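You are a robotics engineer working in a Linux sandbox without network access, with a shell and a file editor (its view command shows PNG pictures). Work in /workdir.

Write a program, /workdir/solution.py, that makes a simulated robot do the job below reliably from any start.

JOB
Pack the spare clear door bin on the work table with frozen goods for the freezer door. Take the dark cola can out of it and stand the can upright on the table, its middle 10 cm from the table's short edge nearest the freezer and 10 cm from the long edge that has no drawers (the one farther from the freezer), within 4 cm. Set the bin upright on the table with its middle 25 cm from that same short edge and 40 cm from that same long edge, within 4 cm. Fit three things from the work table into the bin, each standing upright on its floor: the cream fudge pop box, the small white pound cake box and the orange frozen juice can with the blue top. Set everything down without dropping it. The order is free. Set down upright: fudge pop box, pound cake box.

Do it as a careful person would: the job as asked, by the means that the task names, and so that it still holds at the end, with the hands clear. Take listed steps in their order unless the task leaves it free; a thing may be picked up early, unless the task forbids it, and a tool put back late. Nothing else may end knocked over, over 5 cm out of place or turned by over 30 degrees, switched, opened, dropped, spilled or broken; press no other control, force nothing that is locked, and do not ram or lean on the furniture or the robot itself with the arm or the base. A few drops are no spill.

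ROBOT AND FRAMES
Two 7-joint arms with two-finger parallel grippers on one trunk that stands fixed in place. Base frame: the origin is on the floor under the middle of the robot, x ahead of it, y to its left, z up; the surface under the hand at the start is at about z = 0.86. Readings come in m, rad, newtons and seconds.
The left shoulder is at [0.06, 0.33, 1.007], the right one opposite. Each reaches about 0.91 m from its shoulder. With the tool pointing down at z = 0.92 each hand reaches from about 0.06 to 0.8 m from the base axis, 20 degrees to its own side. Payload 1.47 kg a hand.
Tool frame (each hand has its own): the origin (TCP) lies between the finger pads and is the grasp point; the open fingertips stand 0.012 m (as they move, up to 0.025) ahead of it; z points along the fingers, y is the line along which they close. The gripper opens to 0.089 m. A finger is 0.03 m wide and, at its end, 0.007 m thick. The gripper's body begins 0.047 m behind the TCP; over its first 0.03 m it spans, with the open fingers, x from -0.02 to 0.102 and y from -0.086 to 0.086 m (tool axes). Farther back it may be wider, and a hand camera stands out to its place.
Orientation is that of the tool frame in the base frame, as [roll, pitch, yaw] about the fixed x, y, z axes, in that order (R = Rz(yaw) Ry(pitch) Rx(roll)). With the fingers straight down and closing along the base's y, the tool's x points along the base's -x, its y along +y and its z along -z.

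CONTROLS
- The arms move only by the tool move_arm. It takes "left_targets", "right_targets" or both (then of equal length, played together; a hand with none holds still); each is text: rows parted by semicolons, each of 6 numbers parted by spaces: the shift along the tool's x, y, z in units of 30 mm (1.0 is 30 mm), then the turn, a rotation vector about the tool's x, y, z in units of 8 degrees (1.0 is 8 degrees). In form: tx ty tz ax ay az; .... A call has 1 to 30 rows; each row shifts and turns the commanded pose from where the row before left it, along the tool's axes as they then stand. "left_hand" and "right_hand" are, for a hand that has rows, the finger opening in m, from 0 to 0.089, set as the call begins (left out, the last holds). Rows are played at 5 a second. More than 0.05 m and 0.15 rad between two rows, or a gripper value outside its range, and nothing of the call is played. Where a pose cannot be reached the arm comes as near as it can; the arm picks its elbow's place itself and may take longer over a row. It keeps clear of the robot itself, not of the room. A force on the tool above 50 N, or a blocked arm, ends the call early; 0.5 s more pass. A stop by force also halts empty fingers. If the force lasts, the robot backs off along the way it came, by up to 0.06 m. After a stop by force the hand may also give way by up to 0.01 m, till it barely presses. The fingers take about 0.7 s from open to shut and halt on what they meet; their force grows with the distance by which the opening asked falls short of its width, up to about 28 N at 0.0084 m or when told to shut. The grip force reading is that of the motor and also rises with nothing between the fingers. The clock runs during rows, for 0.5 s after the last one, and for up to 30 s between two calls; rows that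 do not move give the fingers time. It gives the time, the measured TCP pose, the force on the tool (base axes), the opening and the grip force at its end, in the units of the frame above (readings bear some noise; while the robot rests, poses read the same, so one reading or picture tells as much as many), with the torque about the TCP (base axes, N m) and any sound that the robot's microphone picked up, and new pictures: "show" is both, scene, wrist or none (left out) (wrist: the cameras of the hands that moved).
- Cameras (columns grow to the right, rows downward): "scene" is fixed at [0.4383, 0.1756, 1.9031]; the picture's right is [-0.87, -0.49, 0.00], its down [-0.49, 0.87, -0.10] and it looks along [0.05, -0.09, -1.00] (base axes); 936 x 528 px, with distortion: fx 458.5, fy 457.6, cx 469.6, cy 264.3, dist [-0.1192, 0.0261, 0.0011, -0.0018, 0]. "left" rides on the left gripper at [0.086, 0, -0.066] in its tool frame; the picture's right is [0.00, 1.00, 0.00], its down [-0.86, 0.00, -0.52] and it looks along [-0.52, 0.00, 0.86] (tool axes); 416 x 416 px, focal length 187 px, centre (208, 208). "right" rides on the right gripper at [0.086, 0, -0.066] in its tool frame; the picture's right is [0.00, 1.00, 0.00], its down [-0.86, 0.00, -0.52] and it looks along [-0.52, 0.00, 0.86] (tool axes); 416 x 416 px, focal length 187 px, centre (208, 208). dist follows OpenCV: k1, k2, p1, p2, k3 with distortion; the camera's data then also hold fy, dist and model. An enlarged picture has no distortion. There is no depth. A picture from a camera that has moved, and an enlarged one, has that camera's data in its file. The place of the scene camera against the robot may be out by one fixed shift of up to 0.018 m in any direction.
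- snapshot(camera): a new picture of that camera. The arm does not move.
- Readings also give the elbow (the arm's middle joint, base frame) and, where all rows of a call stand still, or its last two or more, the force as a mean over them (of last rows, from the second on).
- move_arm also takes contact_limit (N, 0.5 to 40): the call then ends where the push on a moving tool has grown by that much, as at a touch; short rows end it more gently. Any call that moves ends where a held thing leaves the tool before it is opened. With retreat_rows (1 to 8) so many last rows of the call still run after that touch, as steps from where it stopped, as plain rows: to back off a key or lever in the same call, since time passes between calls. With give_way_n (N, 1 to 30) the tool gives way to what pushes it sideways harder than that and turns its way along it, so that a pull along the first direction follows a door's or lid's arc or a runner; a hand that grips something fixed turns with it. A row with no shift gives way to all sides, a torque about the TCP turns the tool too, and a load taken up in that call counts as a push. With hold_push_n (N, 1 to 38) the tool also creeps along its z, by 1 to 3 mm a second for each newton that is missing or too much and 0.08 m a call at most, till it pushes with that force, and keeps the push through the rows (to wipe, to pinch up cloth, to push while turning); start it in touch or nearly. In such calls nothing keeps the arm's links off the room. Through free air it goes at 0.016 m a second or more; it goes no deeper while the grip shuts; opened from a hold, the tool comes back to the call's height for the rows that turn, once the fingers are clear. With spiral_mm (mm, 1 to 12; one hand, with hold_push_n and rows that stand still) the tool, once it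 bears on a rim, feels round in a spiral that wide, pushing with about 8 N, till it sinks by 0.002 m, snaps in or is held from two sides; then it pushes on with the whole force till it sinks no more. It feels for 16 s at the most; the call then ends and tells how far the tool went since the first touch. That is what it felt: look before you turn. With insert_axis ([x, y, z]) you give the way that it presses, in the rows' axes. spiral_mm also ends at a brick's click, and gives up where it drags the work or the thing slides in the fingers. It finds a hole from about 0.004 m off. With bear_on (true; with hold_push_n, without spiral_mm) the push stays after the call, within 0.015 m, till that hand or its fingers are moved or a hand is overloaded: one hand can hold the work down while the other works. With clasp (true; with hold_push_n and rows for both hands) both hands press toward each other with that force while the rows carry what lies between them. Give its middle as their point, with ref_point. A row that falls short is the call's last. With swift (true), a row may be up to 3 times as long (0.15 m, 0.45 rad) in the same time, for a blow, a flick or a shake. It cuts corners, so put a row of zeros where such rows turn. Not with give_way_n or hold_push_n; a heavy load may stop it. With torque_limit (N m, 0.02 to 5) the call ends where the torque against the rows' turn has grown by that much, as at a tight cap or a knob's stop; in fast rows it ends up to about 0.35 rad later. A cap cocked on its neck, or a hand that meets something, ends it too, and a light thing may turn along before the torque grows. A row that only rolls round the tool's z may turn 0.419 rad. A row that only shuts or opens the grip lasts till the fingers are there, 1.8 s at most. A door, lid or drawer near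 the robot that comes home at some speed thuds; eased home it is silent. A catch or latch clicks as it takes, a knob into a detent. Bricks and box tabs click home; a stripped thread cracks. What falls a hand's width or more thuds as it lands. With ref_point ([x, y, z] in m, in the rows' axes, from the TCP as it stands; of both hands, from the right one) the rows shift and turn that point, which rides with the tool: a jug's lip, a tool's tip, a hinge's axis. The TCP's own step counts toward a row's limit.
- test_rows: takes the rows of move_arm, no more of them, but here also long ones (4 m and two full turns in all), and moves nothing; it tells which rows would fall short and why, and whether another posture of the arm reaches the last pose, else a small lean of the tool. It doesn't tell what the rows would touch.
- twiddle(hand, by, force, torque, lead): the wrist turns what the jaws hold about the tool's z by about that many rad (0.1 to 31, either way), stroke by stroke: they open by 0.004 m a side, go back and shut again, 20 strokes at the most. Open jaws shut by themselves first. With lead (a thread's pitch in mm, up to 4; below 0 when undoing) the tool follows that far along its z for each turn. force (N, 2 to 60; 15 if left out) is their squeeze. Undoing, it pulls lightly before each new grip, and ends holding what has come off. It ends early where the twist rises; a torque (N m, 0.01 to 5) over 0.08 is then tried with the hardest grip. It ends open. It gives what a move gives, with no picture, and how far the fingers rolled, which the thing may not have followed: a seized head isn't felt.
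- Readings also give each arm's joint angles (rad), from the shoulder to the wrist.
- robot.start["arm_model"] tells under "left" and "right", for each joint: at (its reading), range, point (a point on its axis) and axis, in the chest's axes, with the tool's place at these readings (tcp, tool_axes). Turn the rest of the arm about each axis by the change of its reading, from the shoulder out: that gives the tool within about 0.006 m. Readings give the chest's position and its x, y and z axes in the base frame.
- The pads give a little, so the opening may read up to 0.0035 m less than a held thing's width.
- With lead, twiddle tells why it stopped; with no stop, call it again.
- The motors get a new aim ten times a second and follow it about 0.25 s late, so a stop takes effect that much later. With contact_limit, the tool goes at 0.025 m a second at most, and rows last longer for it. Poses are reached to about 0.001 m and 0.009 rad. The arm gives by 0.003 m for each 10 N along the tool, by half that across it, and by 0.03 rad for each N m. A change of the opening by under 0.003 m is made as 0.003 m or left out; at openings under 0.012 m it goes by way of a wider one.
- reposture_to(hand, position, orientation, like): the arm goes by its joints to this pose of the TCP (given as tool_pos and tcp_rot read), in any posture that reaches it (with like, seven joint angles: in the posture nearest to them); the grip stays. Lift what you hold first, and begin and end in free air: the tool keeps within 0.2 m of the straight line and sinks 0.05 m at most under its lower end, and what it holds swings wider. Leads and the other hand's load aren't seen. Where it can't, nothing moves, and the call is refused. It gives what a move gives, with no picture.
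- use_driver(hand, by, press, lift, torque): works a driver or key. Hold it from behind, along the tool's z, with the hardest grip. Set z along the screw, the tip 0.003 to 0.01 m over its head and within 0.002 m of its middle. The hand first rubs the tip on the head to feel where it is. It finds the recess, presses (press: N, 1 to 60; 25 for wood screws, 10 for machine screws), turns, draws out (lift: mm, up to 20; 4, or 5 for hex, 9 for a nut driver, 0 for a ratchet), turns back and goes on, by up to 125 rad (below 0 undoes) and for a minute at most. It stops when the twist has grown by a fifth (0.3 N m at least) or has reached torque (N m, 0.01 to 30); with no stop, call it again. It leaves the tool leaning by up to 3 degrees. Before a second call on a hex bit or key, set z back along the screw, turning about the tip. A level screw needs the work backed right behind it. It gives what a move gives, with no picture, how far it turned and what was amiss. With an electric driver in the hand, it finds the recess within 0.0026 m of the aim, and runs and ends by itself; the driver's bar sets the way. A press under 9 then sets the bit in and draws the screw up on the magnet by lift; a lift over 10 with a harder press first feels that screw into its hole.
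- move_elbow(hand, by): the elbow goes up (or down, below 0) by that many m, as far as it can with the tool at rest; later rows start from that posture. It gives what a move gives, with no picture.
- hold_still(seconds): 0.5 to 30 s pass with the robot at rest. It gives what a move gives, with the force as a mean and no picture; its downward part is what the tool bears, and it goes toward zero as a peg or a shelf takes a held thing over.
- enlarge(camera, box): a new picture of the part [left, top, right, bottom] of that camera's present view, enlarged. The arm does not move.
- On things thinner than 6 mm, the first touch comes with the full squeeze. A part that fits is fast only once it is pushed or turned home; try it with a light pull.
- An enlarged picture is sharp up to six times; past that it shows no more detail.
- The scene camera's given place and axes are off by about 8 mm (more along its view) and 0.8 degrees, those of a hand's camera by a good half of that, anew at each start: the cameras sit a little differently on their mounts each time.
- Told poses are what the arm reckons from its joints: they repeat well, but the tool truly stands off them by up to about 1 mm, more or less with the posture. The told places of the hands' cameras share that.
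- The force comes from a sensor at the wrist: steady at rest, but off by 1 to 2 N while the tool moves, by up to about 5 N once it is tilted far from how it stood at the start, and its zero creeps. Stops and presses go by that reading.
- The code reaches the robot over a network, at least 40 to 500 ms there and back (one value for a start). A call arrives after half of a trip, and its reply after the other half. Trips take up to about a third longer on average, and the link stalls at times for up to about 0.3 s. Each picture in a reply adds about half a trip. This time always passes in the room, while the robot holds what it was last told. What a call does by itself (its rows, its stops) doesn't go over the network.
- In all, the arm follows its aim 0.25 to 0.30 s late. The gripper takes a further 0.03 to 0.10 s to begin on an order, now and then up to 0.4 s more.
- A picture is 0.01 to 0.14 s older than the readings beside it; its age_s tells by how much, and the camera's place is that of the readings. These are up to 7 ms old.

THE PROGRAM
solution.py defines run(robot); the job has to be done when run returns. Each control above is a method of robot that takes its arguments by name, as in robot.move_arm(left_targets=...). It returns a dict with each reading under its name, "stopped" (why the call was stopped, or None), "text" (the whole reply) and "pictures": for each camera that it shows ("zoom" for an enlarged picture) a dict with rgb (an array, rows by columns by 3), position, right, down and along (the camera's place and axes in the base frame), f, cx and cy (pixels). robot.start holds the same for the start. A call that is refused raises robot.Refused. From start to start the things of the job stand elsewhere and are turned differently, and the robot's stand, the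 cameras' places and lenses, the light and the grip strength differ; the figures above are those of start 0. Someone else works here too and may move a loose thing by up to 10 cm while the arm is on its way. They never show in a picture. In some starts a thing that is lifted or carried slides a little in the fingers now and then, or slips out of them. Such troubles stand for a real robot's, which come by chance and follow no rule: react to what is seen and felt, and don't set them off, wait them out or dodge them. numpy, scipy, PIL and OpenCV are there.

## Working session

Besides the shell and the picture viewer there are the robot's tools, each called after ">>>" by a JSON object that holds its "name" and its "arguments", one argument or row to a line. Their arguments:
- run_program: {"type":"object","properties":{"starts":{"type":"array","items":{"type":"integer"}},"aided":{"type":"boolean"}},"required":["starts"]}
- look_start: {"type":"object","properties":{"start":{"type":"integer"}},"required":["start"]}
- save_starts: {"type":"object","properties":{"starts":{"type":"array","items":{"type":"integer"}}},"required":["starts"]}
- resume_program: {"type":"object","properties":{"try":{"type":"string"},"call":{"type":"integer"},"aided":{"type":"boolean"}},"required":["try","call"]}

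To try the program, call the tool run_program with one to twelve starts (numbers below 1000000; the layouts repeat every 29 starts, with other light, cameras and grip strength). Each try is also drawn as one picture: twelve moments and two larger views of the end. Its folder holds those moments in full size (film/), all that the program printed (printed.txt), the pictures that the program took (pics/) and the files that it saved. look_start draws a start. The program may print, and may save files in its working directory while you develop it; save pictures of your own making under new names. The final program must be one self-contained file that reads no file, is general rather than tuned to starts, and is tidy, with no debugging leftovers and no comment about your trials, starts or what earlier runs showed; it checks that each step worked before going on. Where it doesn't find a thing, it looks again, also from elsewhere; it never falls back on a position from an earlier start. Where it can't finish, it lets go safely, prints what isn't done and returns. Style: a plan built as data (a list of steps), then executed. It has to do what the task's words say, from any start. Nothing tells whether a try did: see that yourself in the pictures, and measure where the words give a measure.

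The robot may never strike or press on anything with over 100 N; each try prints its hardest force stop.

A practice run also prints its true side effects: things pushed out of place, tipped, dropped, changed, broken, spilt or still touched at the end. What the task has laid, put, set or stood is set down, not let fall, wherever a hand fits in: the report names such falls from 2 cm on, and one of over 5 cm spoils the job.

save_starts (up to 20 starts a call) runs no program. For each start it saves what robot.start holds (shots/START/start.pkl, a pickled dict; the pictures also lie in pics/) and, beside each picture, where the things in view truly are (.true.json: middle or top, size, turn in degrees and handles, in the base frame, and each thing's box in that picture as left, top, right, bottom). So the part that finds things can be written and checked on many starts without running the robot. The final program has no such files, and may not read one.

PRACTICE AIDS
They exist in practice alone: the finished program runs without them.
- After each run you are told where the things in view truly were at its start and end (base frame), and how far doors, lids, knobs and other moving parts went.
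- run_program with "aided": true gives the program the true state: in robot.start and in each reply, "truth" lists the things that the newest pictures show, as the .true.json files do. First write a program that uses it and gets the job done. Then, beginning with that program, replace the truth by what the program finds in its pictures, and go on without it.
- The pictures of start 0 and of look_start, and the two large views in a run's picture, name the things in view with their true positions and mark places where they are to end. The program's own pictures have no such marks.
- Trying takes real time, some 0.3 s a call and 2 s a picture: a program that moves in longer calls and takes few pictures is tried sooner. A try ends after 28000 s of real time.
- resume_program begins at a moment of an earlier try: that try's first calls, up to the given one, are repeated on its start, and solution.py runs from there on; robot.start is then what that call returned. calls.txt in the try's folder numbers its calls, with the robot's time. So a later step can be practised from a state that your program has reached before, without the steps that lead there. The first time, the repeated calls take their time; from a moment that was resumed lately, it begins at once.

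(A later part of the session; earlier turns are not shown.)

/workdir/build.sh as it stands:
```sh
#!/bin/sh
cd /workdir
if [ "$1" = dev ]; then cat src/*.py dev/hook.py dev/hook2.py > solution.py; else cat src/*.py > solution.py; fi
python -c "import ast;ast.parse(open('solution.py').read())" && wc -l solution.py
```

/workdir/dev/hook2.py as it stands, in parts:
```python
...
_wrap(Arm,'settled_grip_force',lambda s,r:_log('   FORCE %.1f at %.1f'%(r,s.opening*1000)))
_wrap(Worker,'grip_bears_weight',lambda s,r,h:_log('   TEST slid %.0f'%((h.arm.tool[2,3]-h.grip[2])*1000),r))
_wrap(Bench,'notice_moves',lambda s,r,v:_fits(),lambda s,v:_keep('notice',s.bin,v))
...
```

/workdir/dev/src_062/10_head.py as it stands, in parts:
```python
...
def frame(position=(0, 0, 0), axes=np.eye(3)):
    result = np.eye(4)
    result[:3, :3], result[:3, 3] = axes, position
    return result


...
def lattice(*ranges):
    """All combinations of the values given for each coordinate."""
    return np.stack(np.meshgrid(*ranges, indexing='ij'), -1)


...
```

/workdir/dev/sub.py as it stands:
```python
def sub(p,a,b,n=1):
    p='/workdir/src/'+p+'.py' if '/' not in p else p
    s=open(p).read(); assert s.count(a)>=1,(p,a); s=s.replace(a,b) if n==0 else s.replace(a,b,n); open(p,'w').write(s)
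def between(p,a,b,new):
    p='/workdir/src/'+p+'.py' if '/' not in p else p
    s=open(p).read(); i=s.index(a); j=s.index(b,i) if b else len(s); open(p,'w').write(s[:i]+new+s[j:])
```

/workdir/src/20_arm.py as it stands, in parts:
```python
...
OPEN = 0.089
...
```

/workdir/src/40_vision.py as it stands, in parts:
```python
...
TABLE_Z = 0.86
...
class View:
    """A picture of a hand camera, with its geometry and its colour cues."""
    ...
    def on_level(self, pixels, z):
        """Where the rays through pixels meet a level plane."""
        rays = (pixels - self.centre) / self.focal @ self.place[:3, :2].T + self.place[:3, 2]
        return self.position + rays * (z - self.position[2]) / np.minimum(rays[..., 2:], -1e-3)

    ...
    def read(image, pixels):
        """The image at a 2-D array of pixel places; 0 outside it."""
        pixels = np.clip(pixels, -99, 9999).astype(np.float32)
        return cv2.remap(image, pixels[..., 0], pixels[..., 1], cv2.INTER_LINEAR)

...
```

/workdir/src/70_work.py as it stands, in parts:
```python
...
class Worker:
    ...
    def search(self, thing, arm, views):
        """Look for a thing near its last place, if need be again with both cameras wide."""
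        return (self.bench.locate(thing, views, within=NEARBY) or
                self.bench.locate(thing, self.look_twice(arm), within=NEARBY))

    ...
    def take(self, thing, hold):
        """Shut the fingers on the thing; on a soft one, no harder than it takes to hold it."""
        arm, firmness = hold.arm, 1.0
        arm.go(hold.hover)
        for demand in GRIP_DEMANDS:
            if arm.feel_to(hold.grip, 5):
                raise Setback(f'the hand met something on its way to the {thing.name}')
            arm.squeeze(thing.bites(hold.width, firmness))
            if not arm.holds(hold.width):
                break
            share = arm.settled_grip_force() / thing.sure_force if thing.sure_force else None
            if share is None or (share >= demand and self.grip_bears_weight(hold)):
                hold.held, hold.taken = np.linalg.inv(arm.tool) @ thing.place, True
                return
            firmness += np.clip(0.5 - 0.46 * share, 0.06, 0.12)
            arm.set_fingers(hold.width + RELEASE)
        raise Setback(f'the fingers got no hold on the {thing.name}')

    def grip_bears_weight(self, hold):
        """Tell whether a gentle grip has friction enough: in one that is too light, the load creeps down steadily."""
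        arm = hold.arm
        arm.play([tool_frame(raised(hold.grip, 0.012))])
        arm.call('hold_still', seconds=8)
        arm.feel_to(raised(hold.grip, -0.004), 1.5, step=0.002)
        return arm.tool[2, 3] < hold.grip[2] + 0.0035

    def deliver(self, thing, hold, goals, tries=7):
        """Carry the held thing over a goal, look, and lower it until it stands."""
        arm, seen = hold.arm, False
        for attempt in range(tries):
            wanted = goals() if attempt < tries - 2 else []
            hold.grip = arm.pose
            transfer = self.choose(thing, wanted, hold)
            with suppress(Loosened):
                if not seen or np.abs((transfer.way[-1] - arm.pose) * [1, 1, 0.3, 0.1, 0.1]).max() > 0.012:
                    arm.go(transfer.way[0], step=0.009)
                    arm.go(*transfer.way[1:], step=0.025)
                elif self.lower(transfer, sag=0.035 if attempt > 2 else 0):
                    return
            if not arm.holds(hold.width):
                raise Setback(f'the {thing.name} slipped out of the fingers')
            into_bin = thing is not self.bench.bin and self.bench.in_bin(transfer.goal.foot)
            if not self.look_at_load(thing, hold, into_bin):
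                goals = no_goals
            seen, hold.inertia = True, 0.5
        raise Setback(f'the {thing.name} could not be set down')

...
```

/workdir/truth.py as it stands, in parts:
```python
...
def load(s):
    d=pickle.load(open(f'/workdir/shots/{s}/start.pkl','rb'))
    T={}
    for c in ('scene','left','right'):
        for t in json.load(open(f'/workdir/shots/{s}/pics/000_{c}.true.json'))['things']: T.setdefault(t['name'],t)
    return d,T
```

```bash
cd /workdir && cat > dev/screen.py <<'E'
exec(open('/workdir/dev/load.py').read())
rows=[]
for d in sorted(glob.glob('/workdir/shots/*')):
    n=int(d.split('/')[-1])
    if n<200: continue
    s=pickle.load(open(d+'/start.pkl','rb')); r=[n]
    for side in ('left','right'):
        tool=frame(s[side+'_tool_pos'],Rotation.from_euler('xyz',s[side+'_tcp_rot']).as_matrix())
        v=View(s['pictures'][side],tool,OPEN,np.zeros(6))
        px=lattice(*map(np.arange,v.open_view.shape))[...,::-1]; P=v.on_level(px,TABLE_Z)
        m=(P[...,0]>0.27)&(P[...,0]<0.8)&(P[...,1]>-0.2)&(P[...,1]<0.5)&(v.open_view>0)
        if m.sum()<500: r+=[np.nan]*7; continue
        g=v.rgb.mean(2); hi=g-cv2.GaussianBlur(g,(0,0),1); body=(slice(385,410),slice(150,270))
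        med=np.median(v.rgb[m],0)-10
        r+=[v.cues['burnt'][m].mean(),med[1],med[0]/med[2],med[0]/med[1],v.cues['bare'][m].mean(),hi[body].std(),np.percentile(abs(hi),99.5)/np.percentile(abs(cv2.GaussianBlur(g,(0,0),1)-cv2.GaussianBlur(g,(0,0),3)),99.5)]
    rows.append(r)
A=np.array(rows); np.set_printoptions(precision=2)
L,R=A[:,1:8],A[:,8:]
for k,name in enumerate('burnt green r/b r/g bare noise sharp'.split()):
    both=np.c_[L[:,k],R[:,k]]
    print(name,np.nanpercentile(both,[0,10,50,90,100]))
    for lab,val in (('hi',-np.nanmax(both,1)),('hi2',-np.nanmin(both,1)),('lo',np.nanmin(both,1)),('lo2',np.nanmax(both,1))):
        print('   ',lab,[(int(A[i,0]),round(abs(float(val[i])),2)) for i in np.argsort(val)[:4]])
E
python dev/screen.py 2>&1 | grep -v -i warn
```

```text
burnt [0.   0.   0.   0.13 0.89]
    hi [(233, 0.89), (1097, 0.45), (1024, 0.37), (1045, 0.35)]
    hi2 [(1025, 0.13), (1081, 0.13), (1045, 0.09), (1092, 0.06)]
    lo [(1003, 0.0), (1004, 0.0), (1010, 0.0), (1011, 0.0)]
    lo2 [(1013, 0.0), (1011, 0.0), (1022, 0.0), (1017, 0.0)]
green [148.  172.9 195.5 216.  255. ]
    hi [(233, 255.0), (1097, 242.0), (1024, 238.0), (1045, 234.0)]
    hi2 [(1045, 220.0), (1002, 212.0), (1025, 212.0), (1000, 208.0)]
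    lo [(1046, 148.0), (1013, 160.0), (1049, 160.0), (1003, 163.0)]
    lo2 [(1046, 169.0), (1013, 171.0), (1049, 173.0), (1059, 173.0)]
r/b [1.21 1.42 1.51 1.59 1.77]
    hi [(1028, 1.77), (1013, 1.77), (1005, 1.68), (1041, 1.67)]
    hi2 [(1052, 1.61), (1022, 1.57), (1090, 1.57), (1069, 1.57)]
    lo [(233, 1.21), (1065, 1.31), (1054, 1.34), (1038, 1.37)]
    lo2 [(1054, 1.43), (1057, 1.43), (1031, 1.44), (1036, 1.45)]
r/g [1.   1.11 1.14 1.19 1.28]
    hi [(1013, 1.28), (1028, 1.26), (1008, 1.23), (1005, 1.22)]
    hi2 [(1052, 1.2), (1090, 1.18), (1006, 1.18), (1069, 1.18)]
    lo [(233, 1.0), (1097, 1.05), (1024, 1.07), (1054, 1.07)]
    lo2 [(1057, 1.1), (1036, 1.11), (1026, 1.11), (1054, 1.11)]
bare [0.53 0.86 0.94 0.98 0.99]
    hi [(1040, 0.99), (1011, 0.99), (1069, 0.99), (1017, 0.99)]
    hi2 [(1082, 0.98), (1053, 0.98), (1046, 0.98), (1014, 0.97)]
    lo [(233, 0.53), (1096, 0.58), (1095, 0.6), (1081, 0.62)]
    lo2 [(1067, 0.79), (1009, 0.85), (1008, 0.87), (1038, 0.87)]
noise [ 0.42  0.56  1.56  9.   18.48]
    hi [(1039, 18.48), (1062, 17.63), (1045, 16.78), (1085, 16.6)]
    hi2 [(1066, 8.83), (1020, 8.8), (1001, 7.19), (1094, 5.32)]
    lo [(1059, 0.42), (1035, 0.43), (1032, 0.45), (1033, 0.5)]
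    lo2 [(1019, 0.6), (1038, 0.66), (1064, 0.66), (1090, 0.77)]
sharp [0.42 0.48 0.75 1.21 1.46]
    hi [(1082, 1.46), (1066, 1.37), (1012, 1.36), (1074, 1.35)]
    hi2 [(1086, 1.12), (1075, 1.0), (1053, 0.99), (1039, 0.97)]
    lo [(1040, 0.42), (1007, 0.42), (1079, 0.43), (1026, 0.43)]
    lo2 [(1065, 0.53), (1078, 0.58), (1017, 0.59), (1064, 0.61)]
```

>>> {"name": "run_program", "arguments": {
  "starts": [233,1097,1024,1045,1046,1013,1028,1054,1065,1066,1096,1067],
  "aided": true
}}

```text
start 233: the program ran to its end; ended at 324 s after 179 calls; force stops 0; side effects: none; picture: runs/071_start233/film.png
truly, at the start (base frame, m): drink can middle [0.641, 0.1, 0.921], turned 90.0 degrees; work table top [0.9, 0.1, 0.86], turned 90.0 degrees; door bin middle [0.643, 0.1, 0.908], turned 90.0 degrees; fudge pop box middle [0.7, -0.17, 0.922], turned 159.0 degrees; spare door bin top [0.641, 0.1, 0.863], turned 90.0 degrees; pound cake box middle [0.418, 0.334, 0.922], turned 47.0 degrees; frozen juice can middle [0.543, 0.431, 0.915], turned -89.0 degrees
truly, at the end (base frame, m): drink can middle [0.299, -0.204, 0.917], turned -157.0 degrees; work table top [0.9, 0.1, 0.86], turned 90.0 degrees; door bin middle [0.446, 0.099, 0.908], turned 91.0 degrees; fudge pop box middle [0.473, 0.112, 0.926], turned -89.0 degrees; spare door bin top [0.444, 0.099, 0.863], turned 91.0 degrees; pound cake box middle [0.41, 0.043, 0.926], turned 90.0 degrees; frozen juice can middle [0.412, 0.156, 0.919], turned -89.0 degrees
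truly, parts that move: cloth drawer slides from 0 (shut) to 360 (open) mm: -0 at the start, -0 to -0 on the way, -0 at the end; kitchen scale tare button slides from 0 (shut) to 2 (open) mm: -0 at the start, -0 to -0 on the way, -0 at the end

start 1097: the program ran to its end; ended at 396 s after 181 calls; force stops 0; side effects: none; picture: runs/071_start1097/film.png
truly, at the start (base frame, m): drink can middle [0.61, 0.042, 0.921], turned 90.0 degrees; work table top [0.95, 0.1, 0.86], turned 90.0 degrees; door bin middle [0.612, 0.042, 0.908], turned 90.0 degrees; fudge pop box middle [0.681, -0.234, 0.922], turned -14.0 degrees; spare door bin top [0.61, 0.042, 0.863], turned 90.0 degrees; pound cake box middle [0.447, 0.44, 0.922], turned -96.0 degrees; frozen juice can middle [0.498, 0.349, 0.915], turned -179.0 degrees
truly, at the end (base frame, m): drink can middle [0.35, -0.202, 0.917], turned 91.0 degrees; work table top [0.95, 0.1, 0.86], turned 90.0 degrees; door bin middle [0.503, 0.098, 0.908], turned 90.0 degrees; fudge pop box middle [0.528, 0.105, 0.926], turned 91.0 degrees; spare door bin top [0.5, 0.098, 0.863], turned 90.0 degrees; pound cake box middle [0.467, 0.043, 0.926], turned -90.0 degrees; frozen juice can middle [0.469, 0.156, 0.919], turned -156.0 degrees
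truly, parts that move: cloth drawer slides from 0 (shut) to 360 (open) mm: -0 at the start, -0 to -0 on the way, -0 at the end

start 1024: the program ran to its end; ended at 370 s after 181 calls; force stops 0; side effects: none; picture: runs/071_start1024/film.png
truly, at the start (base frame, m): drink can middle [0.61, 0.053, 0.921], turned 90.0 degrees; work table top [0.95, 0.1, 0.86], turned 90.0 degrees; door bin middle [0.612, 0.053, 0.908], turned 90.0 degrees; fudge pop box middle [0.564, -0.224, 0.922], turned 151.0 degrees; pound cake box middle [0.818, 0.422, 0.922], turned 65.0 degrees; frozen juice can middle [0.549, 0.462, 0.915], turned 177.0 degrees
truly, at the end (base frame, m): drink can middle [0.351, -0.201, 0.917], turned 90.0 degrees; work table top [0.95, 0.1, 0.86], turned 90.0 degrees; door bin middle [0.504, 0.099, 0.908], turned 91.0 degrees; fudge pop box middle [0.533, 0.104, 0.926], turned -89.0 degrees; pound cake box middle [0.473, 0.043, 0.926], turned 91.0 degrees; frozen juice can middle [0.47, 0.155, 0.919], turned 175.0 degrees
truly, parts that move: cloth drawer slides from 0 (shut) to 360 (open) mm: -0 at the start, -0 to -0 on the way, -0 at the end

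start 1045: the program ran to its end; ended at 311 s after 179 calls; force stops 0; side effects: none; picture: runs/071_start1045/film.png
truly, at the start (base frame, m): drink can middle [0.641, 0.1, 0.921], turned 90.0 degrees; work table top [0.9, 0.1, 0.86], turned 90.0 degrees; door bin middle [0.643, 0.1, 0.908], turned 90.0 degrees; fudge pop box middle [0.7, -0.17, 0.922], turned 159.0 degrees; spare door bin top [0.641, 0.1, 0.863], turned 90.0 degrees; pound cake box middle [0.418, 0.334, 0.922], turned 47.0 degrees; frozen juice can middle [0.543, 0.431, 0.915], turned -89.0 degrees
truly, at the end (base frame, m): drink can middle [0.299, -0.2, 0.917], turned 113.0 degrees; work table top [0.9, 0.1, 0.86], turned 90.0 degrees; door bin middle [0.449, 0.1, 0.908], turned 90.0 degrees; fudge pop box middle [0.477, 0.111, 0.926], turned -90.0 degrees; spare door bin top [0.447, 0.1, 0.863], turned 90.0 degrees; pound cake box middle [0.416, 0.045, 0.926], turned 91.0 degrees; frozen juice can middle [0.416, 0.159, 0.919], turned -90.0 degrees
truly, parts that move: cloth drawer slides from 0 (shut) to 360 (open) mm: -0 at the start, -0 to -0 on the way, -0 at the end; kitchen scale tare button slides from 0 (shut) to 2 (open) mm: -0 at the start, -0 to -0 on the way, -0 at the end

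start 1046: the program ran to its end; ended at 319 s after 181 calls; force stops 0; side effects: none; picture: runs/071_start1046/film.png
truly, at the start (base frame, m): drink can middle [0.61, 0.058, 0.921], turned 90.0 degrees; work table top [0.95, 0.1, 0.86], turned 90.0 degrees; door bin middle [0.612, 0.058, 0.908], turned 90.0 degrees; fudge pop box middle [0.497, -0.274, 0.922], turned 1.0 degrees; spare door bin top [0.61, 0.058, 0.863], turned 90.0 degrees; pound cake box middle [0.746, 0.222, 0.922], turned 73.0 degrees; frozen juice can middle [0.41, 0.462, 0.915], turned 88.0 degrees
truly, at the end (base frame, m): drink can middle [0.351, -0.198, 0.917], turned 89.0 degrees; work table top [0.95, 0.1, 0.86], turned 90.0 degrees; door bin middle [0.501, 0.102, 0.908], turned 90.0 degrees; fudge pop box middle [0.53, 0.114, 0.926], turned 91.0 degrees; spare door bin top [0.498, 0.102, 0.863], turned 90.0 degrees; pound cake box middle [0.466, 0.047, 0.926], turned 90.0 degrees; frozen juice can middle [0.466, 0.159, 0.919], turned 88.0 degrees
truly, parts that move: cloth drawer slides from 0 (shut) to 360 (open) mm: -0 at the start, -0 to -0 on the way, -0 at the end

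start 1013: the program ran to its end; ended at 332 s after 182 calls; force stops 0; side effects: none; picture: runs/071_start1013/film.png
truly, at the start (base frame, m): drink can middle [0.601, 0.1, 0.921], turned 90.0 degrees; work table top [0.9, 0.1, 0.86], turned 90.0 degrees; door bin middle [0.603, 0.1, 0.908], turned 90.0 degrees; fudge pop box middle [0.582, -0.157, 0.922], turned -61.0 degrees; spare door bin top [0.601, 0.1, 0.863], turned 90.0 degrees; pound cake box middle [0.72, 0.411, 0.922], turned -123.0 degrees; frozen juice can middle [0.254, 0.409, 0.915], turned -85.0 degrees
truly, at the end (base frame, m): drink can middle [0.299, -0.201, 0.917], turned 90.0 degrees; work table top [0.9, 0.1, 0.86], turned 90.0 degrees; door bin middle [0.452, 0.099, 0.908], turned 90.0 degrees; fudge pop box middle [0.481, 0.104, 0.926], turned -90.0 degrees; spare door bin top [0.45, 0.099, 0.863], turned 90.0 degrees; pound cake box middle [0.419, 0.042, 0.926], turned -90.0 degrees; frozen juice can middle [0.418, 0.156, 0.919], turned -84.0 degrees
truly, parts that move: cloth drawer slides from 0 (shut) to 360 (open) mm: -0 at the start, -0 to -0 on the way, -0 at the end

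start 1028: the program ran to its end; ended at 348 s after 198 calls; force stops 0; side effects: none; picture: runs/071_start1028/film.png
truly, at the start (base frame, m): drink can middle [0.56, 0.047, 0.921], turned 90.0 degrees; work table top [0.9, 0.1, 0.86], turned 90.0 degrees; door bin middle [0.562, 0.047, 0.908], turned 90.0 degrees; fudge pop box middle [0.462, -0.177, 0.922], turned 172.0 degrees; spare door bin top [0.56, 0.047, 0.863], turned 90.0 degrees; pound cake box middle [0.407, 0.447, 0.922], turned -159.0 degrees; frozen juice can middle [0.544, 0.388, 0.915], turned -94.0 degrees
truly, at the end (base frame, m): drink can middle [0.301, -0.202, 0.917], turned 90.0 degrees; work table top [0.9, 0.1, 0.86], turned 90.0 degrees; door bin middle [0.447, 0.099, 0.908], turned 90.0 degrees; fudge pop box middle [0.475, 0.108, 0.926], turned -90.0 degrees; spare door bin top [0.445, 0.099, 0.863], turned 90.0 degrees; pound cake box middle [0.413, 0.045, 0.926], turned -89.0 degrees; frozen juice can middle [0.413, 0.155, 0.919], turned -94.0 degrees
truly, parts that move: cloth drawer slides from 0 (shut) to 360 (open) mm: -0 at the start, -0 to -0 on the way, -0 at the end

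start 1054: the program ran to its end; ended at 321 s after 179 calls; force stops 0; side effects: none; picture: runs/071_start1054/film.png
truly, at the start (base frame, m): drink can middle [0.56, 0.135, 0.921], turned 90.0 degrees; work table top [0.9, 0.1, 0.86], turned 90.0 degrees; door bin middle [0.562, 0.135, 0.908], turned 90.0 degrees; fudge pop box middle [0.283, -0.054, 0.922], turned -89.0 degrees; spare door bin top [0.56, 0.135, 0.863], turned 90.0 degrees; pound cake box middle [0.643, 0.464, 0.922], turned 41.0 degrees; frozen juice can middle [0.452, 0.352, 0.915], turned 2.0 degrees
truly, at the end (base frame, m): drink can middle [0.302, -0.197, 0.917], turned 157.0 degrees; work table top [0.9, 0.1, 0.86], turned 90.0 degrees; door bin middle [0.455, 0.102, 0.908], turned 90.0 degrees; fudge pop box middle [0.482, 0.104, 0.926], turned -90.0 degrees; spare door bin top [0.452, 0.102, 0.863], turned 90.0 degrees; pound cake box middle [0.42, 0.046, 0.926], turned 90.0 degrees; frozen juice can middle [0.421, 0.16, 0.919], turned 1.0 degrees
truly, parts that move: cloth drawer slides from 0 (shut) to 360 (open) mm: -0 at the start, -0 to -0 on the way, -0 at the end

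start 1065: the program ran to its end; ended at 329 s after 178 calls; force stops 0; side effects: none; picture: runs/071_start1065/film.png
truly, at the start (base frame, m): drink can middle [0.644, 0.2, 0.921], turned 90.0 degrees; work table top [0.9, 0.2, 0.86], turned 90.0 degrees; door bin middle [0.646, 0.2, 0.908], turned 90.0 degrees; fudge pop box middle [0.604, -0.088, 0.922], turned -13.0 degrees; spare door bin top [0.644, 0.2, 0.863], turned 90.0 degrees; pound cake box middle [0.775, 0.567, 0.922], turned 143.0 degrees; frozen juice can middle [0.297, 0.399, 0.915], turned -94.0 degrees
truly, at the end (base frame, m): drink can middle [0.302, -0.1, 0.917], turned 91.0 degrees; work table top [0.9, 0.2, 0.86], turned 90.0 degrees; door bin middle [0.451, 0.201, 0.908], turned 90.0 degrees; fudge pop box middle [0.477, 0.207, 0.926], turned -90.0 degrees; spare door bin top [0.449, 0.201, 0.863], turned 90.0 degrees; pound cake box middle [0.412, 0.148, 0.926], turned 90.0 degrees; frozen juice can middle [0.418, 0.259, 0.919], turned -94.0 degrees

start 1066: the program ran to its end; ended at 320 s after 183 calls; force stops 0; side effects: none; picture: runs/071_start1066/film.png
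truly, at the start (base frame, m): drink can middle [0.56, 0.144, 0.921], turned 90.0 degrees; work table top [0.9, 0.1, 0.86], turned 90.0 degrees; door bin middle [0.562, 0.144, 0.908], turned 90.0 degrees; fudge pop box middle [0.534, -0.221, 0.922], turned -31.0 degrees; spare door bin top [0.56, 0.144, 0.863], turned 90.0 degrees; pound cake box middle [0.405, 0.445, 0.922], turned -16.0 degrees; frozen juice can middle [0.286, 0.229, 0.915], turned -1.0 degrees; chicken bite box middle [0.84, -0.146, 0.995], turned 176.0 degrees
truly, at the end (base frame, m): drink can middle [0.3, -0.202, 0.917], turned 45.0 degrees; work table top [0.9, 0.1, 0.86], turned 90.0 degrees; door bin middle [0.45, 0.097, 0.908], turned 90.0 degrees; fudge pop box middle [0.479, 0.103, 0.926], turned 90.0 degrees; spare door bin top [0.448, 0.097, 0.863], turned 90.0 degrees; pound cake box middle [0.415, 0.042, 0.926], turned -90.0 degrees; frozen juice can middle [0.416, 0.156, 0.919], turned -2.0 degrees
truly, parts that move: cloth drawer slides from 0 (shut) to 360 (open) mm: -0 at the start, -0 to -0 on the way, -0 at the end

start 1096: the program ran to its end; ended at 365 s after 198 calls; force stops 0; side effects: none; picture: runs/071_start1096/film.png
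truly, at the start (base frame, m): drink can middle [0.56, 0.16, 0.921], turned 90.0 degrees; work table top [0.9, 0.1, 0.86], turned 90.0 degrees; door bin middle [0.562, 0.16, 0.908], turned 90.0 degrees; fudge pop box middle [0.467, -0.183, 0.922], turned -152.0 degrees; spare door bin top [0.56, 0.16, 0.863], turned 90.0 degrees; pound cake box middle [0.365, 0.333, 0.922], turned 67.0 degrees; frozen juice can middle [0.339, 0.427, 0.915], turned -90.0 degrees; chicken bite box middle [0.84, -0.13, 0.995], turned 176.0 degrees
truly, at the end (base frame, m): drink can middle [0.301, -0.201, 0.917], turned 113.0 degrees; work table top [0.9, 0.1, 0.86], turned 90.0 degrees; door bin middle [0.45, 0.101, 0.908], turned 90.0 degrees; fudge pop box middle [0.475, 0.107, 0.926], turned -89.0 degrees; spare door bin top [0.447, 0.101, 0.863], turned 90.0 degrees; pound cake box middle [0.415, 0.046, 0.926], turned 90.0 degrees; frozen juice can middle [0.415, 0.158, 0.919], turned -44.0 degrees
truly, parts that move: cloth drawer slides from 0 (shut) to 360 (open) mm: -0 at the start, -0 to -0 on the way, -0 at the end

start 1067: the program ran to its end; ended at 423 s after 200 calls; force stops 0; side effects: none; picture: runs/071_start1067/film.png
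truly, at the start (base frame, m): drink can middle [0.56, 0.16, 0.921], turned 90.0 degrees; work table top [0.9, 0.1, 0.86], turned 90.0 degrees; door bin middle [0.562, 0.16, 0.908], turned 90.0 degrees; fudge pop box middle [0.467, -0.183, 0.922], turned -152.0 degrees; spare door bin top [0.56, 0.16, 0.863], turned 90.0 degrees; pound cake box middle [0.365, 0.333, 0.922], turned 67.0 degrees; frozen juice can middle [0.339, 0.427, 0.915], turned -90.0 degrees
truly, at the end (base frame, m): drink can middle [0.3, -0.2, 0.917], turned 159.0 degrees; work table top [0.9, 0.1, 0.86], turned 90.0 degrees; door bin middle [0.454, 0.102, 0.908], turned 90.0 degrees; fudge pop box middle [0.482, 0.107, 0.926], turned -90.0 degrees; spare door bin top [0.451, 0.102, 0.863], turned 90.0 degrees; pound cake box middle [0.417, 0.047, 0.926], turned 90.0 degrees; frozen juice can middle [0.42, 0.161, 0.919], turned -45.0 degrees
truly, parts that move: cloth drawer slides from 0 (shut) to 360 (open) mm: -0 at the start, -0 to -0 on the way, -0 at the end
```

```bash
cd /workdir; python dev/odd.py '071_*' | grep -v '^==' | cut -c1-150; grep -H TRUTH runs/0[3-7]*/log.txt | awk -F: '{print $1}' | uniq -c | wc -l; grep -H TRUTH runs/0[5-7]*/log.txt | cut -c1-170 | head; python - <<'E'
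import glob,re,collections
b=collections.defaultdict(list)
for f in glob.glob('runs/07*_start*/log.txt')+glob.glob('runs/06*_start*/log.txt')+glob.glob('runs/057*_start*/log.txt'):
    for l in open(f):
        m=re.search(r'(locate|refit) (\w+).*?(True|False) .*tilt \S+ ([\d.]+)/(\d+)',l)
        if m: b[m.group(1),m.group(2)].append((float(m.group(4)),f.split('/')[1][:15],m.group(3)[0]))
for k,v in sorted(b.items()): print(k,len(v),sorted(v)[:3])
E
```

```text
 99 184.0 touch [-0.5 0.2 -0.2] [-0.2 -0.5 -0.4]
126 223.8 TEST slid 15 False
174 316.3 refit cake True err [-2.9 -4.1 -0.5 0.3] tilt 0/0 0.59/35
22
runs/054_start53/log.txt: 56 120.6    TRUTH door bin [0.612, 0.042, 0.908] 90.0 -> [0.64, -0.001, 0.908] 90.0 tilt 0
runs/057_start149395/log.txt: 79 154.2    TRUTH frozen juice can [0.511, 0.329, 0.915] 4.0 -> [0.526, 0.425, 0.915] 7.0 tilt 0
runs/060_start149/log.txt: 80 145.6    TRUTH frozen juice can [0.547, 0.431, 0.915] 98.0 -> [0.619, 0.448, 0.915] 100.0 tilt 0
runs/062_start853301/log.txt: 94 186.7    TRUTH door bin [0.505, 0.15, 0.908] 90.0 -> [0.501, 0.151, 0.908] 91.0 tilt 0
('locate', 'cola') 100 [(0.56, '062_start202018', 'T'), (0.6, '060_start648593', 'T'), (0.61, '057_start30700', 'T')]
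('locate', 'door') 98 [(0.37, '062_start41469', 'T'), (0.38, '057_start233763', 'T'), (0.38, '057_start30700', 'T')]
('locate', 'frozen') 106 [(0.61, '060_start202018', 'T'), (0.65, '060_start202018', 'T'), (0.66, '062_start202018', 'T')]
('locate', 'fudge') 96 [(0.59, '062_start202018', 'T'), (0.67, '062_start648593', 'T'), (0.68, '062_start41469', 'T')]
('locate', 'pound') 132 [(0.48, '062_start202018', 'T'), (0.51, '060_start202018', 'T'), (0.55, '062_start202018', 'T')]
('refit', 'cola') 96 [(0.51, '062_start202018', 'T'), (0.56, '060_start202018', 'T'), (0.57, '057_start399076', 'T')]
('refit', 'door') 377 [(0.35, '060_start202018', 'T'), (0.36, '071_start1067', 'T'), (0.37, '060_start202018', 'T')]
('refit', 'frozen') 190 [(0.53, '062_start202018', 'T'), (0.58, '060_start202018', 'T'), (0.59, '062_start202018', 'T')]
('refit', 'fudge') 92 [(0.6, '057_start30700', 'T'), (0.71, '062_start41469', 'T'), (0.72, '060_start756645', 'T')]
('refit', 'pound') 174 [(0.52, '062_start202018', 'T'), (0.54, '071_start233', 'T'), (0.56, '062_start202018', 'T')]
```

```bash
cd /workdir && f=$(grep -l 'TEST slid 15' runs/071*/log.txt); echo $f; grep -B6 -A10 'TEST slid 15' $f | cut -c1-150; echo; grep -B5 -A7 'TEST slid 13' runs/062_start33/log.txt | cut -c1-150; grep -h TEST runs/071*/log.txt | awk '{print $5}' | sort -n | uniq -c | tr '\n' ';'
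```

```text
runs/071_start1028/log.txt
104 187.9 refit door bin True err [ 0.8 -0.1  0.   0.6] tilt 0/0 0.64/131 0.62/131 0.61/130 0.41/120
104 187.9 PLAN pound cake box left [0.407, 0.447, 0.957, 1.948, 0.0] w 0.075 to [0.412, 0.045, 0.96, 3.151, 0.0] GOAL 0.2s
109 191.5 locate pound cake box True err [ 0.6 -0.5  0.5  0.7] tilt 0/0 0.98/67 0.81/67 0.45/72 0.42/69 0.7s
117 204.8    squeezed 0.0649 3.4
123 213.3    FORCE 3.5 at 64.9
126 223.8    touch [ 0.3 -0.5 18.5] [-0.5  0.1 -1.9]
126 223.8    TEST slid 15 False
135 233.4    squeezed 0.0649 3.5
141 241.9    FORCE 3.5 at 64.9
144 253.6    touch [0.8 0.6 5.7] [ 0.2 -0.1 -2.5]
144 253.6    TEST slid 2 True
144 253.6 plan pound cake box left [0.408, 0.447, 0.959, 1.95, 0.0] w 0.075 to [0.412, 0.046, 0.962, 3.151, -0.0] GOAL 0.1s
148 260.8 refit door bin True err [ 0.8 -0.6  0.   0.5] tilt 0/0 0.97/32 0.66/110 0.49/109 0.46/111
148 260.8 load pound cake box slid [-0.3 -0.1  0. ] -0 deg err [ 0.   0.  -0.1 -0.3] tilt 0/0   w 0.0639 2.2N
148 260.8 plan pound cake box left [0.424, 0.046, 1.081, 3.151, -0.0] w 0.075 to [0.412, 0.045, 0.962, 3.15, -0.0] GOAL 0.1s
153 272.9    touch [ 0.1 -0.  12.3] [ 0.1  0.1 -2.4]
158 276.8 refit pound cake box True err [-0.1  0.1 -0.5 -0.7] tilt 0/0 0.86/59

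224 408.4 locate pound cake box True err [-0.5 -0.9  0.5  1.7] tilt 0/0 0.64/74 0.64/74 0.27/80 0.26/66 0.7s
232 424.1    squeezed 0.0648 4.6
238 433.7    FORCE 4.4 at 64.8
239 435.3    STOP move_arm stopped in row 1 (left hand): the held thing left the tool; the commanded pose is now the  []
241 445.2    touch [-0.8 -0.6 17.2] [ 0.1  0.1 -3. ]
241 445.2    TEST slid 13 False
250 456.4    squeezed 0.0637 3.4
256 466.1    FORCE 3.7 at 63.7
259 478.4    touch [0.6 0.4 5. ] [ 0.5 -0.3 -2.7]
259 478.4    TEST slid 1 True
259 478.4 plan pound cake box left [0.53, 0.35, 0.958, 3.959, 0.002] w 0.075 to [0.424, 0.045, 0.961, 3.159, 0.002] GOAL 0.1s
263 486.0 refit door bin True err [ 0.5 -1.3  0.  -0.1] tilt 0/0 0.72/33 0.68/118 0.68/118 0.51/119
263 486.0 load pound cake box slid [-1.5 -0.   0.5] 0 deg err [-0.9 -0.3 -0.5  0. ] tilt 1/1   w 0.0637 3.0N
      2 -0;      3 0;      9 1;      8 2;      2 3;      1 15;
```

```bash
cd /workdir && rm -rf dev/src_071 && cp -r src dev/src_071 && python - <<'E'
exec(open('dev/sub.py').read())
sub('70_work',"if share is None or (share >= demand and self.grip_bears_weight(hold)):","if share is None or share >= demand:")
between('70_work','    def grip_bears_weight','    def deliver','')
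f='/workdir/dev/hook2.py' if 'grip_bears_weight' in open('dev/hook2.py').read() else '/workdir/dev/hook.py'
L=[l for l in open(f) if 'grip_bears_weight' not in l]; open(f,'w').writelines(L)
E
./build.sh dev; grep -n "hold_still" src/*.py
```

```text
1913 solution.py
src/20_arm.py:176:                self.call('hold_still', seconds=4)
src/20_arm.py:182:            self.call('hold_still', seconds=0.8)
```

>>> {"name": "run_program", "arguments": {
  "starts": [1028,33,64,149,62,91,120,41469],
  "aided": true
}}

```text
start 1028: the program ran to its end; ended at 298 s after 174 calls; force stops 0; side effects: none; picture: runs/072_start1028/film.png
truly, at the start (base frame, m): drink can middle [0.56, 0.047, 0.921], turned 90.0 degrees; work table top [0.9, 0.1, 0.86], turned 90.0 degrees; door bin middle [0.562, 0.047, 0.908], turned 90.0 degrees; fudge pop box middle [0.462, -0.177, 0.922], turned 172.0 degrees; spare door bin top [0.56, 0.047, 0.863], turned 90.0 degrees; pound cake box middle [0.407, 0.447, 0.922], turned -159.0 degrees; frozen juice can middle [0.544, 0.388, 0.915], turned -94.0 degrees
truly, at the end (base frame, m): drink can middle [0.302, -0.201, 0.917], turned 91.0 degrees; work table top [0.9, 0.1, 0.86], turned 90.0 degrees; door bin middle [0.447, 0.1, 0.908], turned 90.0 degrees; fudge pop box middle [0.474, 0.107, 0.926], turned -89.0 degrees; spare door bin top [0.445, 0.1, 0.863], turned 90.0 degrees; pound cake box middle [0.41, 0.044, 0.926], turned -90.0 degrees; frozen juice can middle [0.413, 0.158, 0.919], turned -94.0 degrees
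truly, parts that move: cloth drawer slides from 0 (shut) to 360 (open) mm: -0 at the start, -0 to -0 on the way, -0 at the end

start 33: the program ran to its end; ended at 493 s after 276 calls; force stops 0; side effects: none; picture: runs/072_start33/film.png
truly, at the start (base frame, m): drink can middle [0.56, 0.034, 0.921], turned 90.0 degrees; work table top [0.9, 0.1, 0.86], turned 90.0 degrees; door bin middle [0.563, 0.034, 0.908], turned 90.0 degrees; fudge pop box middle [0.609, -0.192, 0.922], turned 27.0 degrees; spare door bin top [0.56, 0.034, 0.863], turned 90.0 degrees; pound cake box middle [0.697, 0.38, 0.897], turned 50.0 degrees; frozen juice can middle [0.547, 0.431, 0.915], turned 98.0 degrees
truly, at the end (base frame, m): drink can middle [0.304, -0.2, 0.917], turned 90.0 degrees; work table top [0.9, 0.1, 0.86], turned 90.0 degrees; door bin middle [0.452, 0.1, 0.908], turned 90.0 degrees; fudge pop box middle [0.475, 0.107, 0.926], turned 91.0 degrees; spare door bin top [0.449, 0.1, 0.863], turned 90.0 degrees; pound cake box middle [0.417, 0.044, 0.926], turned 90.0 degrees; frozen juice can middle [0.417, 0.157, 0.919], turned 98.0 degrees
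truly, parts that move: cloth drawer slides from 0 (shut) to 360 (open) mm: -0 at the start, -0 to -0 on the way, -0 at the end

start 64: the program ran to its end; ended at 397 s after 247 calls; force stops 0; side effects: none; picture: runs/072_start64/film.png
truly, at the start (base frame, m): drink can middle [0.56, 0.033, 0.921], turned 90.0 degrees; work table top [0.9, 0.1, 0.86], turned 90.0 degrees; door bin middle [0.562, 0.033, 0.908], turned 90.0 degrees; fudge pop box middle [0.53, -0.241, 0.922], turned -10.0 degrees; spare door bin top [0.56, 0.033, 0.863], turned 90.0 degrees; pound cake box middle [0.684, 0.34, 0.922], turned 19.0 degrees; frozen juice can middle [0.627, 0.296, 0.891], turned -164.0 degrees
truly, at the end (base frame, m): drink can middle [0.302, -0.202, 0.917], turned 90.0 degrees; work table top [0.9, 0.1, 0.86], turned 90.0 degrees; door bin middle [0.45, 0.099, 0.908], turned 90.0 degrees; fudge pop box middle [0.479, 0.105, 0.926], turned 90.0 degrees; spare door bin top [0.448, 0.099, 0.863], turned 90.0 degrees; pound cake box middle [0.415, 0.044, 0.926], turned 90.0 degrees; frozen juice can middle [0.417, 0.157, 0.919], turned 121.0 degrees
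truly, parts that move: cloth drawer slides from 0 (shut) to 360 (open) mm: -0 at the start, -0 to -0 on the way, -0 at the end

start 149: the program ran to its end; ended at 534 s after 340 calls; force stops 0; side effects: none; picture: runs/072_start149/film.png
truly, at the start (base frame, m): drink can middle [0.56, 0.034, 0.921], turned 90.0 degrees; work table top [0.9, 0.1, 0.86], turned 90.0 degrees; door bin middle [0.563, 0.034, 0.908], turned 90.0 degrees; fudge pop box middle [0.609, -0.192, 0.922], turned 27.0 degrees; spare door bin top [0.56, 0.034, 0.863], turned 90.0 degrees; pound cake box middle [0.697, 0.38, 0.897], turned 50.0 degrees; frozen juice can middle [0.547, 0.431, 0.915], turned 98.0 degrees
truly, at the end (base frame, m): drink can middle [0.301, -0.201, 0.917], turned 90.0 degrees; work table top [0.9, 0.1, 0.86], turned 90.0 degrees; door bin middle [0.449, 0.101, 0.908], turned 90.0 degrees; fudge pop box middle [0.478, 0.108, 0.926], turned 91.0 degrees; spare door bin top [0.447, 0.101, 0.863], turned 90.0 degrees; pound cake box middle [0.416, 0.048, 0.926], turned 90.0 degrees; frozen juice can middle [0.415, 0.158, 0.919], turned 97.0 degrees
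truly, parts that move: cloth drawer slides from 0 (shut) to 360 (open) mm: -0 at the start, -0 to -0 on the way, -0 at the end

start 62: the program ran to its end; ended at 576 s after 323 calls; force stops 0; side effects: cake broken; picture: runs/072_start62/film.png
truly, at the start (base frame, m): drink can middle [0.56, 0.034, 0.921], turned 90.0 degrees; work table top [0.9, 0.1, 0.86], turned 90.0 degrees; door bin middle [0.563, 0.034, 0.908], turned 90.0 degrees; fudge pop box middle [0.609, -0.192, 0.922], turned 27.0 degrees; spare door bin top [0.56, 0.034, 0.863], turned 90.0 degrees; pound cake box middle [0.697, 0.38, 0.897], turned 50.0 degrees; frozen juice can middle [0.547, 0.431, 0.915], turned 98.0 degrees
truly, at the end (base frame, m): drink can middle [0.301, -0.2, 0.917], turned 90.0 degrees; work table top [0.9, 0.1, 0.86], turned 90.0 degrees; door bin middle [0.449, 0.1, 0.908], turned 90.0 degrees; fudge pop box middle [0.475, 0.108, 0.926], turned 90.0 degrees; spare door bin top [0.447, 0.1, 0.863], turned 90.0 degrees; pound cake box middle [0.416, 0.048, 0.926], turned 90.0 degrees; frozen juice can middle [0.414, 0.156, 0.919], turned 99.0 degrees
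truly, parts that move: cloth drawer slides from 0 (shut) to 360 (open) mm: -0 at the start, -0 to -0 on the way, -0 at the end

start 91: the program ran to its end; ended at 485 s after 255 calls; force stops 0; side effects: none; picture: runs/072_start91/film.png
truly, at the start (base frame, m): drink can middle [0.56, 0.034, 0.921], turned 90.0 degrees; work table top [0.9, 0.1, 0.86], turned 90.0 degrees; door bin middle [0.562, 0.034, 0.908], turned 90.0 degrees; fudge pop box middle [0.609, -0.192, 0.922], turned 27.0 degrees; spare door bin top [0.56, 0.034, 0.863], turned 90.0 degrees; pound cake box middle [0.697, 0.38, 0.897], turned 50.0 degrees; frozen juice can middle [0.547, 0.431, 0.915], turned 98.0 degrees
truly, at the end (base frame, m): drink can middle [0.302, -0.2, 0.917], turned 91.0 degrees; work table top [0.9, 0.1, 0.86], turned 90.0 degrees; door bin middle [0.45, 0.097, 0.908], turned 90.0 degrees; fudge pop box middle [0.476, 0.103, 0.926], turned 90.0 degrees; spare door bin top [0.448, 0.097, 0.863], turned 90.0 degrees; pound cake box middle [0.414, 0.044, 0.926], turned 90.0 degrees; frozen juice can middle [0.416, 0.157, 0.919], turned 98.0 degrees
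truly, parts that move: cloth drawer slides from 0 (shut) to 360 (open) mm: -0 at the start, -0 to -0 on the way, -0 at the end

start 120: the program ran to its end; ended at 388 s after 259 calls; force stops 0; side effects: none; picture: runs/072_start120/film.png
truly, at the start (base frame, m): drink can middle [0.56, 0.034, 0.921], turned 90.0 degrees; work table top [0.9, 0.1, 0.86], turned 90.0 degrees; door bin middle [0.562, 0.034, 0.908], turned 90.0 degrees; fudge pop box middle [0.609, -0.192, 0.922], turned 27.0 degrees; spare door bin top [0.56, 0.034, 0.863], turned 90.0 degrees; pound cake box middle [0.697, 0.38, 0.897], turned 50.0 degrees; frozen juice can middle [0.547, 0.431, 0.915], turned 98.0 degrees
truly, at the end (base frame, m): drink can middle [0.304, -0.201, 0.917], turned 90.0 degrees; work table top [0.9, 0.1, 0.86], turned 90.0 degrees; door bin middle [0.455, 0.101, 0.908], turned 91.0 degrees; fudge pop box middle [0.482, 0.106, 0.926], turned 91.0 degrees; spare door bin top [0.452, 0.101, 0.863], turned 91.0 degrees; pound cake box middle [0.418, 0.047, 0.926], turned 91.0 degrees; frozen juice can middle [0.421, 0.157, 0.919], turned 107.0 degrees
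truly, parts that move: cloth drawer slides from 0 (shut) to 360 (open) mm: -0 at the start, -0 to -0 on the way, -0 at the end

start 41469: the program ran to its end; ended at 342 s after 172 calls; force stops 0; side effects: none; picture: runs/072_start41469/film.png
truly, at the start (base frame, m): drink can middle [0.61, 0.135, 0.921], turned 90.0 degrees; work table top [0.95, 0.1, 0.86], turned 90.0 degrees; door bin middle [0.612, 0.135, 0.908], turned 90.0 degrees; fudge pop box middle [0.6, -0.189, 0.922], turned -179.0 degrees; spare door bin top [0.61, 0.135, 0.863], turned 90.0 degrees; pound cake box middle [0.813, 0.332, 0.922], turned 61.0 degrees; frozen juice can middle [0.361, 0.472, 0.915], turned -178.0 degrees
truly, at the end (base frame, m): drink can middle [0.351, -0.197, 0.917], turned 136.0 degrees; work table top [0.95, 0.1, 0.86], turned 90.0 degrees; door bin middle [0.5, 0.101, 0.908], turned 90.0 degrees; fudge pop box middle [0.529, 0.108, 0.926], turned -89.0 degrees; spare door bin top [0.498, 0.101, 0.863], turned 90.0 degrees; pound cake box middle [0.471, 0.047, 0.926], turned 90.0 degrees; frozen juice can middle [0.466, 0.158, 0.919], turned -177.0 degrees
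truly, parts that move: cloth drawer slides from 0 (shut) to 360 (open) mm: -0 at the start, -0 to -0 on the way, -0 at the end
```

```bash
cd /workdir && grep -H 'load pound' runs/072_*/log.txt | sed 's/runs.072_//; s/.log.txt//; s/pound cake box//' | cut -c1-140; grep -H -E 'SETBACK|STOP move_arm stopped in row ([2-9]|1[0-9])' runs/072_*/log.txt | cut -c1-150; sed -n '/PLAN pound/,/PLAN fudge/p' runs/072_start62/log.txt | grep -v -E ' top |locate|refit' | sed 's/pound cake box//; s/move_arm stopped in//' | cut -c1-110
```

```text
start1028:127 223.1 load  slid [-0.1  0.1  0.1] 0 deg err [ 0.8  0.1 -0.2  0.5] tilt 0/0   w 0.0651 2.4N
start120:132 212.0 load  slid [-0.6 -0.1 -0.7] 0 deg err [-0.2 -0.8  1.1  0. ] tilt 90/90  0.90/44 w 0.0437 2.9N
start120:178 270.8 load  slid [-4.8 -0.1  3.6] -0 deg err [-0.9  0.1 -0.4 -0.1] tilt 0/0  0.95/54 w 0.0430 3.6N
start120:212 314.6 load  slid [ 0.1 -0.2 -0.2] 0 deg err [ 0.4 -1.2  0.2 -0. ] tilt 0/0   w 0.0640 3.3N
start149:178 291.5 load  slid [-0.   0.1 -0.4] 0 deg err [0.8 0.1 0.2 0. ] tilt 90/90  0.85/44 w 0.0412 3.0N
start149:240 375.2 load  slid [-14.9  -0.1  16. ] -4 deg err [-1.1  0.2 -0.   0. ] tilt 4/7  0.46/56 0.32/55 0.29/43 0.26/44 w 0.0420 2.3N
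start149:292 454.7 load  slid [-0.3 -0.  -0.4] -0 deg err [-0.9 -1.7  0.9  0.4] tilt 0/0   w 0.0641 2.4N
start33:126 242.3 load  slid [0.1 0.2 1.5] 0 deg err [ 0.3 -0.7 -1.3  0. ] tilt 90/90  0.85/45 w 0.0430 2.8N
start33:194 348.5 load  slid [-5.8 -0.1  8.3] 0 deg err [ 1.2 -0.7 -2.  -0.2] tilt 1/0  0.87/53 w 0.0420 2.6N
start33:229 406.8 load  slid [0.2 0.1 1.8] -1 deg err [-1.1 -0.2 -0.9  0. ] tilt 1/1   w 0.0648 2.3N
start41469:125 249.2 load  slid [-1.  -0.   2.2] 3 deg err [-1.2 -0.8  1.8  0. ] tilt 2/3   w 0.0649 2.8N
start62:161 305.9 load  slid [-1.4  0.1  0.3] 0 deg err [ 0.3  0.7 -0.5  0. ] tilt 90/90  0.94/44 w 0.0404 2.3N
start62:236 422.5 load  slid [-1.4 -0.1  3.4] 2 deg err [ 0.6  0.3 -0.8  0. ] tilt 18/18  0.81/53 w 0.0396 3.7N
start62:241 428.2 load  slid [-0.9 -0.1  0.6] 0 deg err [ 0.6 -0.1  0.1  0. ] tilt 0/1  0.88/53 w 0.0396 2.9N
start62:276 487.5 load  slid [ 0.2 -0.2  2.2] -0 deg err [-2.2 -2.6 -1.2  0.3] tilt 1/0   w 0.0640 3.7N
start64:105 193.1 load  slid [-0.2 -0.2 -1.1] 0 deg err [ 0.2  1.4  1.7 -0.6] tilt 0/0  0.88/41 w 0.0627 3.3N
start64:200 324.1 load  slid [ 0.6 -0.2 -0.2] -0 deg err [-0.8  1.5  1.1  0.2] tilt 0/0   w 0.0627 3.6N
start91:127 259.6 load  slid [ 0.1 -0.1 -0.1] 0 deg err [-0.3 -1.1  0.1  0. ] tilt 90/90  0.89/45 w 0.0437 2.5N
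start91:172 330.2 load  slid [-4.  -0.   5.3] -0 deg err [-0.3  0.5 -0.7  0. ] tilt 0/0  0.90/53 w 0.0431 3.3N
start91:207 389.5 load  slid [-0.2 -0.1  0. ] -0 deg err [ 0.3 -0.5  0.   0.1] tilt 0/0   w 0.0648 2.1N
runs/072_start120/log.txt:176 270.8    STOP move_arm stopped in row 18 (left hand): the held thing left the tool; the commanded pose is now the []
runs/072_start62/log.txt:234 422.5    STOP move_arm stopped in row 15 (left hand): the held thing left the tool; the commanded pose is now the []
runs/072_start64/log.txt: 79 143.6 SETBACK in choose no way was found to move the frozen juice can
104 213.2 PLAN  left [0.697, 0.38, 0.907, 3.427, 0.0] w 0.05 to [0.53, 0.35, 0.907, 3.534, 0.0] spot 0.3s
115 232.4    STOP  row 1 (left hand): the held thing left the tool; the commanded pose is now the  []
117 238.3    squeezed 0.0436 2.1
123 247.9    FORCE 2.0 at 43.6
129 256.0    STOP  row 1 (left hand): the held thing left the tool; the commanded pose is now the  []
131 261.9    squeezed 0.0428 1.7
137 271.5    FORCE 1.5 at 42.8
143 281.1    FORCE 1.6 at 42.8
151 291.5    squeezed 0.0408 2.8
157 301.1    FORCE 2.9 at 40.8
157 301.1 plan  left [0.698, 0.38, 0.907, 3.439, 0.0] w 0.05 to [0.53, 0.35, 0.907, 3.534, 0.004] spot 0.1s
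161 305.9 load  slid [-1.4  0.1  0.3] 0 deg err [ 0.3  0.7 -0.5  0. ] tilt 90/90  0.94/44 w 0.0404 2.3N
161 305.9 plan  left [0.53, 0.35, 0.933, 3.534, 0.004] w 0.05 to [0.532, 0.351, 0.907, 3.534, 0.011] spot 0.1s
166 314.7    touch [-0.4  0.1 12. ] [ 0.5 -0.2 -1.7]
171 319.9 PLAN  left [0.549, 0.357, 0.917, 3.533, 0.5] w 0.05 to [0.516, 0.364, 0.942, 2.356, -1.071] spot 0.2
183 338.1    squeezed 0.0416 2.6
189 347.7    FORCE 2.5 at 41.6
196 356.4    squeezed 0.0408 2.9
202 366.1    FORCE 2.8 at 40.8
209 375.9    STOP  row 1 (left hand): the held thing left the tool; the commanded pose is now the  []
211 381.8    squeezed 0.0416 2.4
217 391.4    FORCE 1.9 at 41.6
223 399.4    STOP  row 1 (left hand): the held thing left the tool; the commanded pose is now the  []
226 406.6    squeezed 0.04 3.7
232 416.2    FORCE 3.4 at 40.0
232 416.2 plan  left [0.548, 0.359, 0.917, 3.538, 0.497] w 0.05 to [0.516, 0.364, 0.942, 2.356, -1.075] spot 0
234 422.5    STOP  row 15 (left hand): the held thing left the tool; the commanded pose is now the []
236 422.5 load  slid [-1.4 -0.1  3.4] 2 deg err [ 0.6  0.3 -0.8  0. ] tilt 18/18  0.81/53 w 0.0396 3.7N
236 422.5 plan  left [0.509, 0.353, 0.981, 2.613, -0.733] w 0.05 to [0.485, 0.365, 0.945, 2.356, -1.046] spot 
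241 428.2 load  slid [-0.9 -0.1  0.6] 0 deg err [ 0.6 -0.1  0.1  0. ] tilt 0/1  0.88/53 w 0.0396 2.9N
241 428.2 plan  left [0.485, 0.365, 0.971, 2.356, -1.046] w 0.05 to [0.485, 0.365, 0.947, 2.356, -1.043] spot 
247 438.6    touch [ 1.1  0.4 11. ] [ 0.4  0.2 -0.6]
252 443.6 PLAN  left [0.501, 0.353, 0.966, 3.94, 0.0] w 0.075 to [0.414, 0.046, 0.969, 3.147, -0.0] GOAL 0.3s
261 460.5    STOP  row 1 (left hand): the held thing left the tool; the commanded pose is now the  []
266 470.2    squeezed 0.0644 4.6
272 479.8    FORCE 4.0 at 64.4
272 479.8 plan  left [0.498, 0.349, 0.967, 3.976, -0.002] w 0.075 to [0.413, 0.046, 0.971, 3.144, -0.003] GOAL
276 487.5 load  slid [ 0.2 -0.2  2.2] -0 deg err [-2.2 -2.6 -1.2  0.3] tilt 1/0   w 0.0640 3.7N
276 487.5 plan  left [0.425, 0.046, 1.09, 3.144, -0.003] w 0.075 to [0.413, 0.046, 0.973, 3.143, -0.01] GOAL 0
281 501.9    touch [ 1.  -0.2 10.6] [ 0.5 -0.3 -2.7]
286 506.4 PLAN fudge pop box right [0.61, -0.193, 0.957, 3.611, 0.0] w 0.05 to [0.477, 0.108, 0.96, 4.72, -0.0
```

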